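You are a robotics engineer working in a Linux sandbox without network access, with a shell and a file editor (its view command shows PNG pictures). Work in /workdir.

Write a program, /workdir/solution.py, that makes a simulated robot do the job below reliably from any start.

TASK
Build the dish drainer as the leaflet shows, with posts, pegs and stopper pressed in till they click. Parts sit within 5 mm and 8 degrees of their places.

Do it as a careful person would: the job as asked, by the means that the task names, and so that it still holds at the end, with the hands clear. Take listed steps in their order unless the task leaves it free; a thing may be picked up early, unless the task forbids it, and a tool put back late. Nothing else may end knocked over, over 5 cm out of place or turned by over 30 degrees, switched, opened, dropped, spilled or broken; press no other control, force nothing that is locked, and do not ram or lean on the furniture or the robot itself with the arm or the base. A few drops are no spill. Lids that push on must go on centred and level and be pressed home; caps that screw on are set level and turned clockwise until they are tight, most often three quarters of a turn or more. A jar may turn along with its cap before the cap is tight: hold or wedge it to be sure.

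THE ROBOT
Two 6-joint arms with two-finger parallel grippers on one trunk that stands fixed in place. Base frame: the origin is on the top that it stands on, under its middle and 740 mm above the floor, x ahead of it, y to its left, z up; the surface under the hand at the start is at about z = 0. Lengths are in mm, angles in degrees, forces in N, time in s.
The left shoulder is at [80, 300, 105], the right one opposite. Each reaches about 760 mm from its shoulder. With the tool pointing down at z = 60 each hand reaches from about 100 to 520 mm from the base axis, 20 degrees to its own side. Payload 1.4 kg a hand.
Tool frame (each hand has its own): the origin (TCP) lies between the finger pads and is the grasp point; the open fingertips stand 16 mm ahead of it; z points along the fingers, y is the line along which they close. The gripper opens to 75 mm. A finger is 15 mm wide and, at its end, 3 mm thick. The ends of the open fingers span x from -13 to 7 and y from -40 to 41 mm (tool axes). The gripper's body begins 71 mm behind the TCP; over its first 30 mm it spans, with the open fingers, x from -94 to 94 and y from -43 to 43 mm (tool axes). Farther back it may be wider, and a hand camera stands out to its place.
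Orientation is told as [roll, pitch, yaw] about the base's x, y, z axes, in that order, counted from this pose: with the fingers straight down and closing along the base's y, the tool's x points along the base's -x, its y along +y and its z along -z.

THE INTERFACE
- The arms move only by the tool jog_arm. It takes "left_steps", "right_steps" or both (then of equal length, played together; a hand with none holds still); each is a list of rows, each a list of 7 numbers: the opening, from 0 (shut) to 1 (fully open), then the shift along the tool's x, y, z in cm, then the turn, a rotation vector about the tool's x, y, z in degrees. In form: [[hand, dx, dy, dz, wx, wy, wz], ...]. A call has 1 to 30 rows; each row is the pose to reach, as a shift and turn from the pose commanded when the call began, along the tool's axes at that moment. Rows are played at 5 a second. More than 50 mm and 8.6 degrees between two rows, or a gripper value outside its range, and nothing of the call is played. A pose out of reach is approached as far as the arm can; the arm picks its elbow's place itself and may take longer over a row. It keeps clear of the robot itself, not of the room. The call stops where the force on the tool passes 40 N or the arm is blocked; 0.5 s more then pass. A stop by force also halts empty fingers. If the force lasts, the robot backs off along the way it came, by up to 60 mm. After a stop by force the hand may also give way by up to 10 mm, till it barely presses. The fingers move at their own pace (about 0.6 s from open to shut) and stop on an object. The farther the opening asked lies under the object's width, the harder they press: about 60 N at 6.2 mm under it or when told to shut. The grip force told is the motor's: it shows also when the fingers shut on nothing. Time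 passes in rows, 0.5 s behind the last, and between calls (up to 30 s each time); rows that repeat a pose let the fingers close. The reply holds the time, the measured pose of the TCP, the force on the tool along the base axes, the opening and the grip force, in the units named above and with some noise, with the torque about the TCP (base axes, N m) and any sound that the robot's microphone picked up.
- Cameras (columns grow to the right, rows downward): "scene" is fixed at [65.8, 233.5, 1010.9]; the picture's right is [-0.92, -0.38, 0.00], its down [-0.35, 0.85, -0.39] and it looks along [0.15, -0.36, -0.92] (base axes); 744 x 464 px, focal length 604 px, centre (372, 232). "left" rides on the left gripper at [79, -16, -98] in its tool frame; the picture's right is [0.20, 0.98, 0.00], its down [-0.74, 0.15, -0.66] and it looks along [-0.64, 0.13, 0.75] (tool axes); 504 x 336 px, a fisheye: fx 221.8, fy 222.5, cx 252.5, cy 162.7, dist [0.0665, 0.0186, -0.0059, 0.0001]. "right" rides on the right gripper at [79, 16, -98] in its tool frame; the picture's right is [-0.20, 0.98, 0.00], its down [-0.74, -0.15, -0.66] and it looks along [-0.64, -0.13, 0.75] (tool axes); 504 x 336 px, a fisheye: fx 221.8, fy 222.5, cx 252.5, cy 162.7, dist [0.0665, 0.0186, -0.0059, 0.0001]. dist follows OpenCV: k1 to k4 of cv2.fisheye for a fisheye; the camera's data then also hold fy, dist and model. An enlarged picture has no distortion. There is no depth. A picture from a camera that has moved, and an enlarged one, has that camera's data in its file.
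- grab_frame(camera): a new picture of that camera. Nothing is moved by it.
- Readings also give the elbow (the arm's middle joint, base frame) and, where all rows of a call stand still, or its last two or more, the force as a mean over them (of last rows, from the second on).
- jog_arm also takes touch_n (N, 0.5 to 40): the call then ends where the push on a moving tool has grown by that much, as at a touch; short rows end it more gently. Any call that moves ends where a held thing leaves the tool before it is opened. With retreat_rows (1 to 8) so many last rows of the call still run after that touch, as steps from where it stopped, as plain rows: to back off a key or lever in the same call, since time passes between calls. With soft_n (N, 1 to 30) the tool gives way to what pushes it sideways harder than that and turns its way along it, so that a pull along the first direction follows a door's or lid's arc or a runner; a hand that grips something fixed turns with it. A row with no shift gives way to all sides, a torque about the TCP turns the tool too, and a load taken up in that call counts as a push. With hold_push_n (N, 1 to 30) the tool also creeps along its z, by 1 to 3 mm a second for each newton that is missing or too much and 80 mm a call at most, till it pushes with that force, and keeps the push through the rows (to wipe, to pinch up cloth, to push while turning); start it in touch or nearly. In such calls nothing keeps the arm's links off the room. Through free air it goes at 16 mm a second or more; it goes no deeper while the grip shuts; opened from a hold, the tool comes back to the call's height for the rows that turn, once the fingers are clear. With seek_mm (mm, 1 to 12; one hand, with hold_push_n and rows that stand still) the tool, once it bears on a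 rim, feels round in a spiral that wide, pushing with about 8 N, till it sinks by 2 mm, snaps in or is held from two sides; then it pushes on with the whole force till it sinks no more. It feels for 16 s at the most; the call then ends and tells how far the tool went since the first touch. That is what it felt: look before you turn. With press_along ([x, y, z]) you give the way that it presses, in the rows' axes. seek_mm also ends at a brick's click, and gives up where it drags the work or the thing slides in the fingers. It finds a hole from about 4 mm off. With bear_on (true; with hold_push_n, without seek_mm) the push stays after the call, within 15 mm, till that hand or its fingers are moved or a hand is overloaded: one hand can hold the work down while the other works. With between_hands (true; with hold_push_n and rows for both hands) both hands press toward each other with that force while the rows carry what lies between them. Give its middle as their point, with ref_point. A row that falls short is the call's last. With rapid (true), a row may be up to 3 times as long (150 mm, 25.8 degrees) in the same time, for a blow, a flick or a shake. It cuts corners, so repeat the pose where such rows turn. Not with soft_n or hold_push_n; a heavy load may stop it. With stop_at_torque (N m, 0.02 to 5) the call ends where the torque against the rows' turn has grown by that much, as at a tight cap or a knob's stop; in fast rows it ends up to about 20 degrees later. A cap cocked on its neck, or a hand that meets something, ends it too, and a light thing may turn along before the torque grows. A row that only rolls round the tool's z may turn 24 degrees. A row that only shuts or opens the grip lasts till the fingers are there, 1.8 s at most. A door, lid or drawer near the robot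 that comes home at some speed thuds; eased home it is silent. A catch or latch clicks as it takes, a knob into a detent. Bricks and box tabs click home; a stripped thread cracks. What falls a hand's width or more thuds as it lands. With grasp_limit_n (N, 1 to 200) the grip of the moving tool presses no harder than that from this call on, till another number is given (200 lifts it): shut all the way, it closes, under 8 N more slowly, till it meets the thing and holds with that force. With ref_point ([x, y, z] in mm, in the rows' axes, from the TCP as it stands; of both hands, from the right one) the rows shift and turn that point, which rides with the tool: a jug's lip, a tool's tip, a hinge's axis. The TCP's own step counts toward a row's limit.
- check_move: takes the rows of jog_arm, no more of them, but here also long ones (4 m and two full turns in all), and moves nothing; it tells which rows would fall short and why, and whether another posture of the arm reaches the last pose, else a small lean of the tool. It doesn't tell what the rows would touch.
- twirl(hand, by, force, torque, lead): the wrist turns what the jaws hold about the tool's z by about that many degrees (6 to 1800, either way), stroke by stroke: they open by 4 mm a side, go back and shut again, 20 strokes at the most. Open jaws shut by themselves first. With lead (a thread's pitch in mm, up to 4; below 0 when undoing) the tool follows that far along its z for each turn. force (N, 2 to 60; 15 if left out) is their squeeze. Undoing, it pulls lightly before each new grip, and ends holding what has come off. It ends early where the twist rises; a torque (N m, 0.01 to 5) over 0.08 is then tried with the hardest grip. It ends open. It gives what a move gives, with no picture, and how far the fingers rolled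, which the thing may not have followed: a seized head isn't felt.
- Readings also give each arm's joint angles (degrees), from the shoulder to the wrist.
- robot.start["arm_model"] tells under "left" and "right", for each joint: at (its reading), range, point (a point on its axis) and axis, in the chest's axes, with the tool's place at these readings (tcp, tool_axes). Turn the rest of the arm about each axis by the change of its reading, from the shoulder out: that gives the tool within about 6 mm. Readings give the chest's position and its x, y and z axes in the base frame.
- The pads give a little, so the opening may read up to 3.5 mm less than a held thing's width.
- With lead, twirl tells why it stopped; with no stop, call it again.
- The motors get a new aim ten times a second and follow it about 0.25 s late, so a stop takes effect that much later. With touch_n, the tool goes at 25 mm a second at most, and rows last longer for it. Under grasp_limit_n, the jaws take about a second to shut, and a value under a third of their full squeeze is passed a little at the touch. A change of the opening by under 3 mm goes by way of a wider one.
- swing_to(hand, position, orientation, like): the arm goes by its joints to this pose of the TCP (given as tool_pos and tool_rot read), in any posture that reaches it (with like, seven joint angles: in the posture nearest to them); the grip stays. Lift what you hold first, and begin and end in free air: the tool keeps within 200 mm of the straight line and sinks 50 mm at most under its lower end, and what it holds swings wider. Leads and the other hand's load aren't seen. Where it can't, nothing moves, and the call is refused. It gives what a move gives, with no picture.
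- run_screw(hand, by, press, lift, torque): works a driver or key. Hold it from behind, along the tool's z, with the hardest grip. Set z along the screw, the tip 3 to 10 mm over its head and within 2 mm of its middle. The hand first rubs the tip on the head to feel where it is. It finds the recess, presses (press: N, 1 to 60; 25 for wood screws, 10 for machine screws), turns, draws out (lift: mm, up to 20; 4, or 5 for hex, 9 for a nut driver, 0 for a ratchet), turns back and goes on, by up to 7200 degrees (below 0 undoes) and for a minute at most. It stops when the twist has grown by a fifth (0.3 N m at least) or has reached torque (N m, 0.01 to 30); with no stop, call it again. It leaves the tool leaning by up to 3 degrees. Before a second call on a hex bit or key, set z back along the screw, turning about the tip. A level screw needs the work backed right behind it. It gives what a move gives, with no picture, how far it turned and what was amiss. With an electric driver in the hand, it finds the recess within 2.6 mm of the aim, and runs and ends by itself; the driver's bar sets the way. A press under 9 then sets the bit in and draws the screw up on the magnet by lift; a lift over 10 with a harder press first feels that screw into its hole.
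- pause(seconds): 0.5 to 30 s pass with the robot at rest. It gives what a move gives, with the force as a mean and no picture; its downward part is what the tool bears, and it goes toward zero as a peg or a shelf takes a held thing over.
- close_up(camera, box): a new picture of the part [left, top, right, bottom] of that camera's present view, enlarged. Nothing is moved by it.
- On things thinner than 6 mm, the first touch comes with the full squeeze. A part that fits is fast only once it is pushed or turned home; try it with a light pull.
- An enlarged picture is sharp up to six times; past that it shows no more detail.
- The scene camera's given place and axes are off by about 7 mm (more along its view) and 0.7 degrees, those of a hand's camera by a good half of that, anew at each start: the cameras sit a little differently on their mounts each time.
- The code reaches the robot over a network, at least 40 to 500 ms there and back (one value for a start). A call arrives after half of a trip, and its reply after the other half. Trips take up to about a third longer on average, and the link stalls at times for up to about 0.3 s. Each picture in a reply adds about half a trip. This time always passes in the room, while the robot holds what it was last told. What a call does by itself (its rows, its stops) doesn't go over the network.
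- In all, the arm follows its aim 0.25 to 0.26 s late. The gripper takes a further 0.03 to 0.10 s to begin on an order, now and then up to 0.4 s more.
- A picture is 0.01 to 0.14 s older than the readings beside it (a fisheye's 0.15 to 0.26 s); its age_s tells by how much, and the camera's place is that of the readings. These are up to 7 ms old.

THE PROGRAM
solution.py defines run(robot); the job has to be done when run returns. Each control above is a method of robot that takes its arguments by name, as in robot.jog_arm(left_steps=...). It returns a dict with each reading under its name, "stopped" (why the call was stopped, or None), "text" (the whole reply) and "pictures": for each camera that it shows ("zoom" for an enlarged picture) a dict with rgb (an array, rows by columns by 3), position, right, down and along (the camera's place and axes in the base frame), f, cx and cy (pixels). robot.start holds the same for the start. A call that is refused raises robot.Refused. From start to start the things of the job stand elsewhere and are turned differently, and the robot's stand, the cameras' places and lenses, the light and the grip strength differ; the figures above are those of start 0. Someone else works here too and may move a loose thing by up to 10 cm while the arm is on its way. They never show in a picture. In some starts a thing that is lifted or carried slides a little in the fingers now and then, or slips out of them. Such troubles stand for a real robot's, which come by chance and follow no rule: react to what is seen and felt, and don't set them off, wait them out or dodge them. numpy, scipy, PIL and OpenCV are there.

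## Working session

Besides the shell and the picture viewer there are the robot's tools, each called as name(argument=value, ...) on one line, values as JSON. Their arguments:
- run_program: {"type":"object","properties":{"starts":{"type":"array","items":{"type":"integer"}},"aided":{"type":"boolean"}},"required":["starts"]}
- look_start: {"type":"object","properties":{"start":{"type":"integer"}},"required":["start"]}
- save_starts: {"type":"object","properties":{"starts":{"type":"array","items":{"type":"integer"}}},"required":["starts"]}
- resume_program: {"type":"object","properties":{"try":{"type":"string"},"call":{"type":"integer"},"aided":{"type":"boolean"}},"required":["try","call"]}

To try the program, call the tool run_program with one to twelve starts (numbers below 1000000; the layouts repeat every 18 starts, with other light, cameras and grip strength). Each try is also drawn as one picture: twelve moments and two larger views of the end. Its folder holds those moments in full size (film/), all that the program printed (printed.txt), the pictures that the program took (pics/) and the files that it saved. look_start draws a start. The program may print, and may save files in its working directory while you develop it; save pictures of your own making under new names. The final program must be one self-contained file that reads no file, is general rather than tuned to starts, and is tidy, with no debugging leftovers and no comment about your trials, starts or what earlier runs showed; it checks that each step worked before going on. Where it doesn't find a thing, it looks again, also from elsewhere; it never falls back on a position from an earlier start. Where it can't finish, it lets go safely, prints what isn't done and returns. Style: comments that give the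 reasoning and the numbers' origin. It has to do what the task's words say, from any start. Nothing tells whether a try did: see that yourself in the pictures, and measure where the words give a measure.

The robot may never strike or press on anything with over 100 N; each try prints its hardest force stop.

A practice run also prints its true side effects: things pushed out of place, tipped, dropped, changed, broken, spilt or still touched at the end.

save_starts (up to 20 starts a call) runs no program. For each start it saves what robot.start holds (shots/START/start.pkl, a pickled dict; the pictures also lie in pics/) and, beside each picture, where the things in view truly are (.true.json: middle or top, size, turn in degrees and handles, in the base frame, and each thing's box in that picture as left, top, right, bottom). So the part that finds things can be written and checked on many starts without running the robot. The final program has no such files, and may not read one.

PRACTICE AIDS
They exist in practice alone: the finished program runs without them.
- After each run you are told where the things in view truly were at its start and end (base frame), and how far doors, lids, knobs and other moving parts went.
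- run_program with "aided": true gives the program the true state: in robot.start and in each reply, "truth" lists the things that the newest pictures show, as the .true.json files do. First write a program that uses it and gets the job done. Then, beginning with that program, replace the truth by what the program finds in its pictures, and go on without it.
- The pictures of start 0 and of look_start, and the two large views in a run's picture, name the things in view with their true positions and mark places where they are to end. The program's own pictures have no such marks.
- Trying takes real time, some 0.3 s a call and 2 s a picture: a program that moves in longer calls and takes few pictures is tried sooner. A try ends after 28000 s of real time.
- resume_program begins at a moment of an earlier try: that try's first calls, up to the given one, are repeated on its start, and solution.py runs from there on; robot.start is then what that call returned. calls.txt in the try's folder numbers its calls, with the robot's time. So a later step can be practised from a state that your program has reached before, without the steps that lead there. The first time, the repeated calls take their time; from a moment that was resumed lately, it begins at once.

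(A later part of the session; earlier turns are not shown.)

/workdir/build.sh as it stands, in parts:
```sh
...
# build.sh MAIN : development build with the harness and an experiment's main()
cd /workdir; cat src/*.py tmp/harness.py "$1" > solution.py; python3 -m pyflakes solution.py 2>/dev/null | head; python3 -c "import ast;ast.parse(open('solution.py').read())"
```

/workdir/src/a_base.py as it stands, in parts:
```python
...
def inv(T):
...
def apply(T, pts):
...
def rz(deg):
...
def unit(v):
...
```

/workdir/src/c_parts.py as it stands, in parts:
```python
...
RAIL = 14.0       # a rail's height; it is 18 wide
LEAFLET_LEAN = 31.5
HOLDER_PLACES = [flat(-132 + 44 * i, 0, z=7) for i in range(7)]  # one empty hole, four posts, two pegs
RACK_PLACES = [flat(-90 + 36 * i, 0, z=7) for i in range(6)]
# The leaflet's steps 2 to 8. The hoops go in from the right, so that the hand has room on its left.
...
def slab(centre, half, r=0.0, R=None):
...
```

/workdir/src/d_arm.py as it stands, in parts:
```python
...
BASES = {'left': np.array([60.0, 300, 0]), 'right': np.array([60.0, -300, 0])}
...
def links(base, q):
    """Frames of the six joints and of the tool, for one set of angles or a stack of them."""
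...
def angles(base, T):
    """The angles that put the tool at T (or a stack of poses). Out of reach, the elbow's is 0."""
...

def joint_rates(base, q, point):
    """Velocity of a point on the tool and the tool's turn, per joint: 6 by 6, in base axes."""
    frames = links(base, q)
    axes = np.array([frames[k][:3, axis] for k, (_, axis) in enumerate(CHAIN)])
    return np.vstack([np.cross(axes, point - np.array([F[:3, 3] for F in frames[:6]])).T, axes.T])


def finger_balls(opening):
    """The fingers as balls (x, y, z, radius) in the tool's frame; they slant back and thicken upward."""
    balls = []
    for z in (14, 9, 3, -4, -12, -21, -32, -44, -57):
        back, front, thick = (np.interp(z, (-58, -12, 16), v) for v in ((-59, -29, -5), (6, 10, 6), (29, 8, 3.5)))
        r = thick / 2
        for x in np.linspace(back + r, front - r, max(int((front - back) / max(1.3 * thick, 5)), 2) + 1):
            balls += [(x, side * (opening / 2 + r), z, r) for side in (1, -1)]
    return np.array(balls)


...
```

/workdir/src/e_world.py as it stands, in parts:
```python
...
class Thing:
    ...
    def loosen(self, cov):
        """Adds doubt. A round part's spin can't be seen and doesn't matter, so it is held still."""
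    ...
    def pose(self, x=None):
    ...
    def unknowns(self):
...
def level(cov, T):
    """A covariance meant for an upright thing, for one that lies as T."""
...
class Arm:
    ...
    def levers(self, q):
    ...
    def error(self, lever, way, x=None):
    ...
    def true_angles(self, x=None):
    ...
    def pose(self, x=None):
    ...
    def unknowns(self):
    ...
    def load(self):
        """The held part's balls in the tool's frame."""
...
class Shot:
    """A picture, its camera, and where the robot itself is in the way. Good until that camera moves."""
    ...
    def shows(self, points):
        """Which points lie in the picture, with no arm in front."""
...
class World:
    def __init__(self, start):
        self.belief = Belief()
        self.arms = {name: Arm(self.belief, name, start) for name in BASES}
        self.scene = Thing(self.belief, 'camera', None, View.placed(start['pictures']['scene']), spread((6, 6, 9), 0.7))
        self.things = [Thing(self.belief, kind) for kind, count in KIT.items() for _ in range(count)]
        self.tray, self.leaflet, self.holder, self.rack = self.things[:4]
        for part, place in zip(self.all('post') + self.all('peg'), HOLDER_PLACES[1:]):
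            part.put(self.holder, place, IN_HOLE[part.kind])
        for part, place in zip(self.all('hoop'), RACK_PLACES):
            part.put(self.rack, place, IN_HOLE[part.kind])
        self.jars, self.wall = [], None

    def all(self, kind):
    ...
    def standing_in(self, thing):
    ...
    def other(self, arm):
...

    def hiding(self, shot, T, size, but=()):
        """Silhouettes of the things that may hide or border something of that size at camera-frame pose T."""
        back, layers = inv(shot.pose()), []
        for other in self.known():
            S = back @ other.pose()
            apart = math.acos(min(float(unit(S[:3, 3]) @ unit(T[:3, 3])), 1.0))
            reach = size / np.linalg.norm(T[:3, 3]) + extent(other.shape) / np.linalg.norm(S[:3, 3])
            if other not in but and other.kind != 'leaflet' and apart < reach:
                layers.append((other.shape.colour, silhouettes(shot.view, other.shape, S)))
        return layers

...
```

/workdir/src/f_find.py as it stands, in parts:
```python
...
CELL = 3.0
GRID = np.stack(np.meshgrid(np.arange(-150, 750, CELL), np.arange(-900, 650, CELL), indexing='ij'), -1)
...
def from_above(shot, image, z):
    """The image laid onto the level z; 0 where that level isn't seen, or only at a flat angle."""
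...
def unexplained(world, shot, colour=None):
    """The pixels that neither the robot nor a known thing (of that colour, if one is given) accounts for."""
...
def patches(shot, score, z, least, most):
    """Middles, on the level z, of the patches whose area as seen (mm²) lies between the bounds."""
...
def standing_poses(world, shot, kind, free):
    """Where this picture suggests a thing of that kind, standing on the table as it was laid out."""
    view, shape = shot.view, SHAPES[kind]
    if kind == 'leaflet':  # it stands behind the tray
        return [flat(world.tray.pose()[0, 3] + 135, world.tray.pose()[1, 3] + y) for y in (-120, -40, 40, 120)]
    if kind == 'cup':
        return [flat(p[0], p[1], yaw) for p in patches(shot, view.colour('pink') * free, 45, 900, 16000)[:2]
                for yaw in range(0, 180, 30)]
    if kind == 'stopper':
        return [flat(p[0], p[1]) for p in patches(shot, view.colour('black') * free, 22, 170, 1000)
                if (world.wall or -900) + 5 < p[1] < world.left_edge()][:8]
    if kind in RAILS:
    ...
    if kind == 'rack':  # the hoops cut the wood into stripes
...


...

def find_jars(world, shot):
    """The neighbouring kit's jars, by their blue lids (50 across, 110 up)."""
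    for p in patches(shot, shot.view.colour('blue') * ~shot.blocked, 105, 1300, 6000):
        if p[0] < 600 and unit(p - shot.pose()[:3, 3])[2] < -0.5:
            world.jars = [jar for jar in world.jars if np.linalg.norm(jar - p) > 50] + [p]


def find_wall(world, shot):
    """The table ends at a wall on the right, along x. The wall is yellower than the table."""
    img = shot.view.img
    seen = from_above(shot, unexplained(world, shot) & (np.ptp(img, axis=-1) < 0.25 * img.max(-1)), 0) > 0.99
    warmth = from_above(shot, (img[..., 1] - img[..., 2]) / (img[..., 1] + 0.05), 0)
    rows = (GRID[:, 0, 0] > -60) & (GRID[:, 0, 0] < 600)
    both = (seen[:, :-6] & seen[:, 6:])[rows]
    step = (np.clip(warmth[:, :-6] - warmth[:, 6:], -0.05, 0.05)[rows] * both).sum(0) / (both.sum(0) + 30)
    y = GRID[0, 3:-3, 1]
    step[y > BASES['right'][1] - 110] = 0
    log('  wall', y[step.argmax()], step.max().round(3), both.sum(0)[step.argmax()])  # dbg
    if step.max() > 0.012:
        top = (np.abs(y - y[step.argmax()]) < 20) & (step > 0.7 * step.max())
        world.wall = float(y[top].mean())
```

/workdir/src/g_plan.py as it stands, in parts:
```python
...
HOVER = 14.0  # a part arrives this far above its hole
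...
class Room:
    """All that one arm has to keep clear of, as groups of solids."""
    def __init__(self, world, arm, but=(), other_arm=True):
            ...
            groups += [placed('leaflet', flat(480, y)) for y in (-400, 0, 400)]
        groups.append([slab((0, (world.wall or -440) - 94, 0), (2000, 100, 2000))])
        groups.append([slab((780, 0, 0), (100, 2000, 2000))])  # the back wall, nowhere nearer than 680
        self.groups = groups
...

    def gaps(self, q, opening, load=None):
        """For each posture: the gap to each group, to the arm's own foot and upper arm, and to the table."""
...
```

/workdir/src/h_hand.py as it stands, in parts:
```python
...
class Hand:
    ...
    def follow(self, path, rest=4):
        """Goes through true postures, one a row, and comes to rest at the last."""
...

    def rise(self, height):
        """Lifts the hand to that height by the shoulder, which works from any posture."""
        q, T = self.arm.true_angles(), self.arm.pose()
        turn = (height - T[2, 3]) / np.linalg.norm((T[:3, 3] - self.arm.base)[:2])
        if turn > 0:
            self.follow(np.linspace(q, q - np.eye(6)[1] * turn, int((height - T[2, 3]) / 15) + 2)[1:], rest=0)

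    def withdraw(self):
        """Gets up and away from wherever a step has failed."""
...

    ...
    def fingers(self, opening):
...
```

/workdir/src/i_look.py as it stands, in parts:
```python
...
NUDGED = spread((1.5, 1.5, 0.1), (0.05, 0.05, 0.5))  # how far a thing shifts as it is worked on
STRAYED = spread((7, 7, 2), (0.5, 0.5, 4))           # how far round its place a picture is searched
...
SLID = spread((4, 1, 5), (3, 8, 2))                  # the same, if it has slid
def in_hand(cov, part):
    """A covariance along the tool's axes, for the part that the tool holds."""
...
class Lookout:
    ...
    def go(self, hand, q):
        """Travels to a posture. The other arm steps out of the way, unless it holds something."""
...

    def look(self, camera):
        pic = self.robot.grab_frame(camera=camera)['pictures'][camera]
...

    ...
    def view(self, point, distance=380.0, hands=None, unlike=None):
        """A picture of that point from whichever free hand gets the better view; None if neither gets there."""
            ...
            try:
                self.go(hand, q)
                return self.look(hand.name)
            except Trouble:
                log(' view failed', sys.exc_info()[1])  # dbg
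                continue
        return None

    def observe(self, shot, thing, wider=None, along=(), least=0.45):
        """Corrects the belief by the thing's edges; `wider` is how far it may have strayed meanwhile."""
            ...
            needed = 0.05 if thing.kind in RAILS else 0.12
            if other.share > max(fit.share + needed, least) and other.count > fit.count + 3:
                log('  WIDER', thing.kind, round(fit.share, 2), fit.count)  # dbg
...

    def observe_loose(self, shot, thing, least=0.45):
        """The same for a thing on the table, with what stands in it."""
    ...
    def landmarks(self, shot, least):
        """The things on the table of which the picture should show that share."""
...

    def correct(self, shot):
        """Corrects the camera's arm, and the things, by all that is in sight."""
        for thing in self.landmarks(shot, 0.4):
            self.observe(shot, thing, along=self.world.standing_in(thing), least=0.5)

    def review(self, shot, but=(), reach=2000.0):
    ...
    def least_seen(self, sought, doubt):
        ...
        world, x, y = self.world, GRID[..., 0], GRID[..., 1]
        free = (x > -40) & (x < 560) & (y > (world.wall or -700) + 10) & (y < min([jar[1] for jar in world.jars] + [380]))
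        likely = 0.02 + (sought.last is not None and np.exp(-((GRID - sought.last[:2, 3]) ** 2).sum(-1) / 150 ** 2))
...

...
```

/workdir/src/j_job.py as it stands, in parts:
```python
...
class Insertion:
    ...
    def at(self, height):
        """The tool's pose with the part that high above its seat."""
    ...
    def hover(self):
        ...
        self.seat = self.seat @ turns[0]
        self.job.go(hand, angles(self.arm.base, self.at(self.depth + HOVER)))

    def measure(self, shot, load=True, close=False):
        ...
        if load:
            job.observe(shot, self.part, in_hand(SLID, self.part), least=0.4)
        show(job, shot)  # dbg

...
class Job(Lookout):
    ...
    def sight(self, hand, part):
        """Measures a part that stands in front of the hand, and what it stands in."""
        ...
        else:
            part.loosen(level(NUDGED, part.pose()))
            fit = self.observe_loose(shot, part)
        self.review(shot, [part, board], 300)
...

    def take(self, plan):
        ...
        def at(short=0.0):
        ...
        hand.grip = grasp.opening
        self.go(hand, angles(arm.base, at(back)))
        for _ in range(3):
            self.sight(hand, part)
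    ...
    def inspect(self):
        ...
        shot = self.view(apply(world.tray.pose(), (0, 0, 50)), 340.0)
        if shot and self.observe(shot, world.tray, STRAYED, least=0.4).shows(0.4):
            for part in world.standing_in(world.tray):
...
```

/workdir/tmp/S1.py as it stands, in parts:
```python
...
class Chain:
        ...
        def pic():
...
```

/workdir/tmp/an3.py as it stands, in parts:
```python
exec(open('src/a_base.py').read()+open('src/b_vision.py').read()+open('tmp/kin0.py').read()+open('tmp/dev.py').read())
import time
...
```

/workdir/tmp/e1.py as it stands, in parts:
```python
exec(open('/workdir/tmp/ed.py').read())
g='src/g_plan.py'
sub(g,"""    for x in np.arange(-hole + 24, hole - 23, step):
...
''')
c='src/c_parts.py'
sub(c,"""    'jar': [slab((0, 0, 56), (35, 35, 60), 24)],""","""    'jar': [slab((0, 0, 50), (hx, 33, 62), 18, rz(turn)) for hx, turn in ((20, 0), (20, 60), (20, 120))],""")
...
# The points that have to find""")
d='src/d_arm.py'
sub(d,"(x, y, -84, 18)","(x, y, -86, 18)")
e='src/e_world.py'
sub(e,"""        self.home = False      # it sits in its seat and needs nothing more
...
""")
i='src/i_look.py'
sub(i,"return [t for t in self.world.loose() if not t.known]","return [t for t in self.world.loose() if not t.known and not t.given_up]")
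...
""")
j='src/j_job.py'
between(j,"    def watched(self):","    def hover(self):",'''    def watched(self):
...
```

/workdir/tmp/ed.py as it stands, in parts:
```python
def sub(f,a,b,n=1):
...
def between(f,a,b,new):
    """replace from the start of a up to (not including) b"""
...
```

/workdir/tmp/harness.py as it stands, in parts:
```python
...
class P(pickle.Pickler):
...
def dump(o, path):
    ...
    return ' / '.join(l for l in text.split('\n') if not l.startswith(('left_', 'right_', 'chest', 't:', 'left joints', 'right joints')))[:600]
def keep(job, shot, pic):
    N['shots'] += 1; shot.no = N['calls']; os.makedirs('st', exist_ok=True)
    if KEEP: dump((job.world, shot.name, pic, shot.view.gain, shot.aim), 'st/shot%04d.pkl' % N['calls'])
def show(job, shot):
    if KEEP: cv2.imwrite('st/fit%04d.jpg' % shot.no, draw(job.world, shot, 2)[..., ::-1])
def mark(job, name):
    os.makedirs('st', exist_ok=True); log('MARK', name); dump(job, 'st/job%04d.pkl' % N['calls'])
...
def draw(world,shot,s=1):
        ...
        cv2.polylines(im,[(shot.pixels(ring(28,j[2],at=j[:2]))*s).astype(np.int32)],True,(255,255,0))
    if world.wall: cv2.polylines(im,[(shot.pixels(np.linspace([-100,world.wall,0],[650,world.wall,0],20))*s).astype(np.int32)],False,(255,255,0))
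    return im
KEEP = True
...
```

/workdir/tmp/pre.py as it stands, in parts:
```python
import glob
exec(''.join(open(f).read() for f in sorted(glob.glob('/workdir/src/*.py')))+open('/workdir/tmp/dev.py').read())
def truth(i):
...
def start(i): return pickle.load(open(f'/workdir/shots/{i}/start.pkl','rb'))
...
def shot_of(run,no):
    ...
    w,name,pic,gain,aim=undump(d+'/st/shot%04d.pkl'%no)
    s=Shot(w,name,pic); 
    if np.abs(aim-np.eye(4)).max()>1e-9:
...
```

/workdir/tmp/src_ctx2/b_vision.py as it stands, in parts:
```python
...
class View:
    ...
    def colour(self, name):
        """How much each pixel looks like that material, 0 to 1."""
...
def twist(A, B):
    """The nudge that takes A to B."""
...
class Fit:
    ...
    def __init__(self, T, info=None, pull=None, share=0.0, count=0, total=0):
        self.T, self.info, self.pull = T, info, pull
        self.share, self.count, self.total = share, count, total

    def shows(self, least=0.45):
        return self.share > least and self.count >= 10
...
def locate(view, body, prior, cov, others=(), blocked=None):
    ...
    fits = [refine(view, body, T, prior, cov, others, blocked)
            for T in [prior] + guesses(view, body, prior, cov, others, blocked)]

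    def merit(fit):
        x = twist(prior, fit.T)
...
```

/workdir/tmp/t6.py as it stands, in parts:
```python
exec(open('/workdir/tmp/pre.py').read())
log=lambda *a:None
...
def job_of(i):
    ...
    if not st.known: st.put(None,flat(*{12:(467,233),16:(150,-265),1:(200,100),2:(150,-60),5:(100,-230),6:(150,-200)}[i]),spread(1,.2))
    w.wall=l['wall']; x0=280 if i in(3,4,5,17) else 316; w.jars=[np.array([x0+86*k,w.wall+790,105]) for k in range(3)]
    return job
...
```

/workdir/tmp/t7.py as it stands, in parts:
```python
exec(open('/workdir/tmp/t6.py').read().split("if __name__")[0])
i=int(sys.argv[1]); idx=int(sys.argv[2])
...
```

```bash
cd /workdir; rm -rf runs/005_start8/log.pkl runs/007_start5/log.pkl runs/017_start7/st runs/0{01,02,03,04,05,06,07,08,09}_*/pics; cat > tmp/e2.py <<'E'
exec(open('/workdir/tmp/ed.py').read())
b='src/b_vision.py'
sub(b,"""        self.share, self.count, self.total = share, count, total
""","""        self.share, self.count, self.total = share, count, total
        self.surprise = 0.0  # the squared number of standard deviations from the expected pose
""")
between(b,"    def merit(fit):",None,'''    for fit in fits:
        x = twist(prior, fit.T)
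        fit.surprise = x @ hold @ x
    # Beyond a hundred, more edge points are no more proof: they share their errors.
    weight = 100 / max(100, *(fit.total for fit in fits))
    return max(fits, key=lambda fit: weight * fit.count * (0.5 + fit.share) - 0.7 * fit.surprise)
''')
s=open(b).read().replace("blocked)]\n\n    for fit in fits","blocked)]\n    for fit in fits"); open(b,'w').write(s)
e='src/e_world.py'
sub(e,"""        self.jars, self.wall = [], None
""","""        # The jars and the wall are kept as rays of the scene camera, so that they follow its corrections.
        self.jar_rays, self.wall_rays = [], []

    def rays_to(self, points):
        return list(apply(inv(self.scene.pose()), np.reshape(points, (-1, 3))))

    def on_rays(self, rays, z):
        C = self.scene.pose()
        return [C[:3, 3] + d * (z - C[2, 3]) / d[2] for d in np.reshape(rays, (-1, 3)) @ C[:3, :3].T]

    @property
    def jars(self):
        return self.on_rays(self.jar_rays, JAR_LID)

    @property
    def wall(self):
        \"\"\"Two points on the foot of the wall that bounds the table on the right, if it was seen.\"\"\"
        return self.on_rays(self.wall_rays, 0.0)

    def right_edge(self):
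        return np.mean(self.wall, 0)[1] if self.wall else -740.0
""")
sub(e,"""    def hiding(self, shot""","""    def doubt(self, arm, q, thing):
        \"\"\"By how many mm the thing's place would be unsure, seen from the hand in posture q.\"\"\"
        lever = arm.levers(q)
        reading = q - arm.error(lever, 0.0)
        _, J = self.belief.slope(lambda x: inv(links(arm.base, reading + arm.error(lever, 0.0, x))[6]) @ thing.pose(x),
                                 np.union1d(arm.own, thing.unknowns()), self.belief.x)
        return math.sqrt(np.trace(J[:3] @ self.belief.P @ J[:3].T))

    def hiding(self, shot""")
c='src/c_parts.py'
sub(c,"LEAFLET_LEAN = 31.5\n","LEAFLET_LEAN = 31.5\nJAR_LID = 105.0   # mean height of the lids of the neighbouring kit's jars\n")
f='src/f_find.py'
sub(f,"if (world.wall or -900) + 5 < p[1]","if world.right_edge() + 5 < p[1]")
between(f,"def find_jars(",None,'''def find_jars(world, shot):
    """The neighbouring kit's jars, by their blue lids."""
    for p in patches(shot, shot.view.colour('blue') * ~shot.blocked, JAR_LID, 1300, 6000):
        if p[0] < 600 and unit(p - shot.pose()[:3, 3])[2] < -0.5:
            world.jar_rays = world.rays_to([jar for jar in world.jars if np.linalg.norm(jar - p) > 50] + [p])


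def find_wall(world, shot):
    """The table ends at a wall on the right, about along x. The wall is yellower than the table."""
    img = shot.view.img
    seen = from_above(shot, unexplained(world, shot) & (np.ptp(img, axis=-1) < 0.25 * img.max(-1)), 0) > 0.99
    warmth = from_above(shot, (img[..., 1] - img[..., 2]) / (img[..., 1] + 0.05), 0)
    rows = (GRID[:, 0, 0] > -60) & (GRID[:, 0, 0] < 600)
    x, y = GRID[rows, 0, 0] - 300, GRID[0, 3:-3, 1]
    both = (seen[:, :-6] & seen[:, 6:])[rows] & (y < BASES['right'][1] - 110)
    steps = np.clip(warmth[:, :-6] - warmth[:, 6:], -0.05, 0.05)[rows] * both
    best = 0.012  # a weaker step may be the table's own mottling
    for slope in np.linspace(-0.04, 0.04, 9):
        columns = np.clip(np.arange(len(y)) + np.round(slope * x / CELL).astype(int)[:, None], 0, len(y) - 1)
        step = np.take_along_axis(steps, columns, 1).sum(0) / (np.take_along_axis(both, columns, 1).sum(0) + 30)
        step *= 1 - 25 * slope ** 2  # a short piece of wall tells little about its direction
        if step.max() > best:
            best = step.max()
            middle = y[(np.abs(y - y[step.argmax()]) < 20) & (step > 0.7 * best)].mean()
            world.wall_rays = world.rays_to([(300 + d, middle + slope * d, 0) for d in (-200, 200)])
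    log('  wall', world.wall, best)  # dbg
''')
g='src/g_plan.py'
sub(g,"""        groups.append([slab((0, (world.wall or -440) - 94, 0), (2000, 100, 2000))])
""","""        a, b = world.wall or np.array([(0, -440, 0), (1, -440, 0)])  # if unseen, as near as the arm's foot allows
        groups.append([slab(a - (0, 95, 0), (900, 100, 2000), 0, rz(math.degrees(math.atan2(*(b - a)[1::-1]))))])
""")
i='src/i_look.py'
sub(i,"(y > (world.wall or -700) + 10)","(y > world.right_edge() + 10)")
sub(i,"""    def look(self, camera):""","""    def draw_near(self, hand, goal, thing):
        \"\"\"Travels to the tool pose goal() by that thing; if that is tight for what is known, with a look from above first.\"\"\"
        arm = hand.arm
        q = angles(arm.base, goal())
        doubt = self.world.doubt(arm, q, thing)
        room = Room(self.world, arm, other_arm=False).gaps(q[None], max(hand.grip, arm.opening), arm.load()).min()
        log(' near', round(doubt, 1), round(room, 1))  # dbg
        if room < 4 * doubt - 3:
            self.go(hand, lifted(arm.base, q, 45))
            self.correct(self.look(hand.name))
        self.go(hand, angles(arm.base, goal()))

    def look(self, camera):""")
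sub(i,"""                self.go(hand, q)
                return self.look(hand.name)
""","""                self.go(hand, q)
                if hand.grip < 75:  # out of the picture's middle
                    hand.fingers(75.0)
                return self.look(hand.name)
""")
sub(i,"if other.share > max(fit.share + needed, least) and other.count > fit.count + 3:","if other.share > max(fit.share + needed, least) and other.count > fit.count + 3 and other.surprise < 20:")
sub(i,"""    def correct(self, shot):
        \"\"\"Corrects the camera's arm, and the things, by all that is in sight.\"\"\"
        for thing in self.landmarks(shot, 0.4):
            self.observe(shot, thing, along=self.world.standing_in(thing), least=0.5)
""","""    def correct(self, shot, but=None):
        \"\"\"Corrects the camera's arm, and the things, by all that is in sight.\"\"\"
        for thing in self.landmarks(shot, 0.4):
            if thing is not but:
                self.observe(shot, thing, along=self.world.standing_in(thing), least=0.5)
""")
d='src/d_arm.py'
sub(d,"""def joint_rates(base, q, point):""","""def lifted(base, q, height):
    \"\"\"The posture with the hand that much higher by the shoulder alone, which works from anywhere.\"\"\"
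    return q - np.eye(6)[1] * height / np.linalg.norm((links(base, q)[6][:3, 3] - base)[:2])


def joint_rates(base, q, point):""")
between(d,"def joint_rates(","def finger_balls(","")
h='src/h_hand.py'
between(h,"    def rise(self","    def withdraw(",'''    def rise(self, height):
        q, more = self.arm.true_angles(), height - self.arm.pose()[2, 3]
        if more > 0:
            self.follow(np.linspace(q, lifted(self.arm.base, q, more), int(more / 15) + 2)[1:], rest=0)

''')
j='src/j_job.py'
sub(j,"self.job.go(hand, angles(self.arm.base, self.at(self.depth + HOVER)))","self.job.draw_near(hand, lambda: self.at(self.depth + HOVER), self.tray)")
sub(j,"job.observe(shot, self.part, in_hand(SLID, self.part), least=0.4)","job.observe(shot, self.part, in_hand(SLID, self.part) if shot.arm is self.arm else None, least=0.4)")
sub(j,"""        self.go(hand, angles(arm.base, at(back)))
""","""        self.draw_near(hand, lambda: at(back), part)
""")
sub(j,"""            part.loosen(level(NUDGED, part.pose()))
            fit""","""            self.correct(shot, but=part)
            part.loosen(level(NUDGED, part.pose()))
            fit""")
sub(j,"if shot and self.observe(shot, world.tray, STRAYED, least=0.4).shows(0.4):","if shot and self.observe_loose(shot, world.tray).shows():")
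for t in ('tmp/dev.py','tmp/harness.py'):
    sub(t,"np.linspace([-100,world.wall,0],[650,world.wall,0],20)","np.linspace(2*world.wall[0]-world.wall[1],1.5*world.wall[1]-.5*world.wall[0],20)")
sub('tmp/t6.py',"w.wall=l['wall']; ","w.wall_rays=w.rays_to([(100,l['wall'],0),(500,l['wall'],0)]); ")
sub('tmp/t6.py',"w.jars=[np.array([x0+86*k,w.wall+790,105]) for k in range(3)]","w.jar_rays=w.rays_to([np.array([x0+86*k,l['wall']+790,105]) for k in range(3)])")
sub('tmp/harness.py',"def keep(job, shot, pic):\n    N['shots'] += 1; shot.no = N['calls']; os.makedirs('st', exist_ok=True)\n    if KEEP: dump((job.world, shot.name, pic, shot.view.gain, shot.aim), 'st/shot%04d.pkl' % N['calls'])",
"""def keep(job, shot, pic):
    N['shots'] += 1; shot.no = N['calls']; os.makedirs('st', exist_ok=True)
    b = job.world.belief; full = b.P; b.P = full.astype(np.float32)
    small = {**pic, 'rgb': cv2.imencode('.jpg', np.asarray(pic['rgb']), [1, 98, cv2.IMWRITE_JPEG_SAMPLING_FACTOR, cv2.IMWRITE_JPEG_SAMPLING_FACTOR_444])[1]}
    if KEEP: dump((job.world, shot.name, small, shot.view.gain, shot.aim), 'st/shot%04d.pkl' % N['calls'])
    b.P = full""")
sub('tmp/harness.py',"draw(job.world, shot, 2)[..., ::-1])","draw(job.world, shot, 2)[..., ::-1], [1, 70])")
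sub('tmp/pre.py',"    s=Shot(w,name,pic); ","""    if pic['rgb'].ndim<3: pic['rgb']=cv2.imdecode(pic['rgb'],1)
    w.belief.P=w.belief.P.astype(float)+1e-9*np.eye(len(w.belief.P))*np.diag(w.belief.P)
    if 'jars' in w.__dict__:
        w.jar_rays=w.rays_to(w.__dict__.pop('jars')); y=w.__dict__.pop('wall'); w.wall_rays=w.rays_to([(100,y,0),(500,y,0)]) if y else []
    for t in w.things: t.__dict__.setdefault('given_up',False); t.__dict__.setdefault('home',False)
    s=Shot(w,name,pic); """)
E
python3 tmp/e2.py; grep -n "joint_rates" src/*; python3 - <<'E'
exec(open('/workdir/tmp/pre.py').read())
for i in range(18):
    s=start(i); w=World(s); sh=Shot(w,'scene',s['pictures']['scene']); print(i,end=''); find_wall(w,sh)
for no in (8,314):
    w,s=shot_of('020',no); find_wall(w,s)
E
```

```text
0  wall [array([ 100., -486.,    0.]), array([ 500., -486.,    0.])] 0.03261350383277701
1  wall [array([ 100., -493.,    0.]), array([ 500., -485.,    0.])] 0.0262226449067776
2  wall [array([ 100., -613.,    0.]), array([ 500., -617.,    0.])] 0.0324592494390097
3  wall [array([ 100., -738.,    0.]), array([ 500., -738.,    0.])] 0.032798113326681144
4  wall [array([ 100., -734.,    0.]), array([ 500., -730.,    0.])] 0.03579224913953299
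5  wall [array([ 100., -666.,    0.]), array([ 500., -666.,    0.])] 0.02663262060710362
6  wall [array([ 100. , -665.5,    0. ]), array([ 500. , -669.5,    0. ])] 0.03898450374603271
7  wall [array([ 100. , -586.5,    0. ]), array([ 500. , -586.5,    0. ])] 0.042956514743411486
8  wall [array([ 100., -426.,    0.]), array([ 500., -426.,    0.])] 0.02741308439345587
9  wall [array([ 100., -594.,    0.]), array([ 500., -594.,    0.])] 0.03028033727622894
10  wall [array([ 100. , -446.5,    0. ]), array([ 500. , -450.5,    0. ])] 0.02230947942783435
11  wall [array([ 100. , -715.5,    0. ]), array([ 500. , -715.5,    0. ])] 0.04174861636771975
12  wall [array([ 100., -492.,    0.]), array([ 500., -492.,    0.])] 0.028042231836626606
13  wall [array([ 100. , -689.5,    0. ]), array([ 500. , -693.5,    0. ])] 0.02525356559917845
14  wall [array([ 100., -441.,    0.]), array([ 500., -441.,    0.])] 0.033007043473264004
15  wall [array([ 100. , -703.5,    0. ]), array([ 500. , -703.5,    0. ])] 0.0378841338866207
16  wall [array([ 100. , -698.5,    0. ]), array([ 500. , -702.5,    0. ])] 0.03041045707182823
17  wall [array([ 100., -674.,    0.]), array([ 500., -670.,    0.])] 0.02560290414166738
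  wall [array([ 100., -599.,    0.]), array([ 500., -595.,    0.])] 0.03350250595888215
  wall [array([ 100., -592.,    0.]), array([ 500., -584.,    0.])] 0.03315172667876916
```

```bash
cd /workdir && ls src runs && wc -l src/* && cat build.sh && cat tmp/m3.py
```

```text
runs:
002_start0
003_start8
004_start0
005_start8
006_start5
007_start5
008_start0
008_start5
009_start5
010_start3
010_start5
010_start9
011_start9
012_start3
013_start9
014_start9
015_start0
016_start0
017_start7
018_start0
019_start0
020_start25

src:
a_base.py
b_vision.py
c_parts.py
d_arm.py
e_world.py
f_find.py
g_plan.py
h_hand.py
i_look.py
j_job.py
    97 src/a_base.py
   425 src/b_vision.py
   169 src/c_parts.py
    99 src/d_arm.py
   369 src/e_world.py
   221 src/f_find.py
   432 src/g_plan.py
   179 src/h_hand.py
   215 src/i_look.py
   399 src/j_job.py
  2605 total
#!/bin/bash
# build.sh MAIN : development build with the harness and an experiment's main()
cd /workdir; cat src/*.py tmp/harness.py "$1" > solution.py; python3 -m pyflakes solution.py 2>/dev/null | head; python3 -c "import ast;ast.parse(open('solution.py').read())"
def main(robot):
    whole_job(robot)
```

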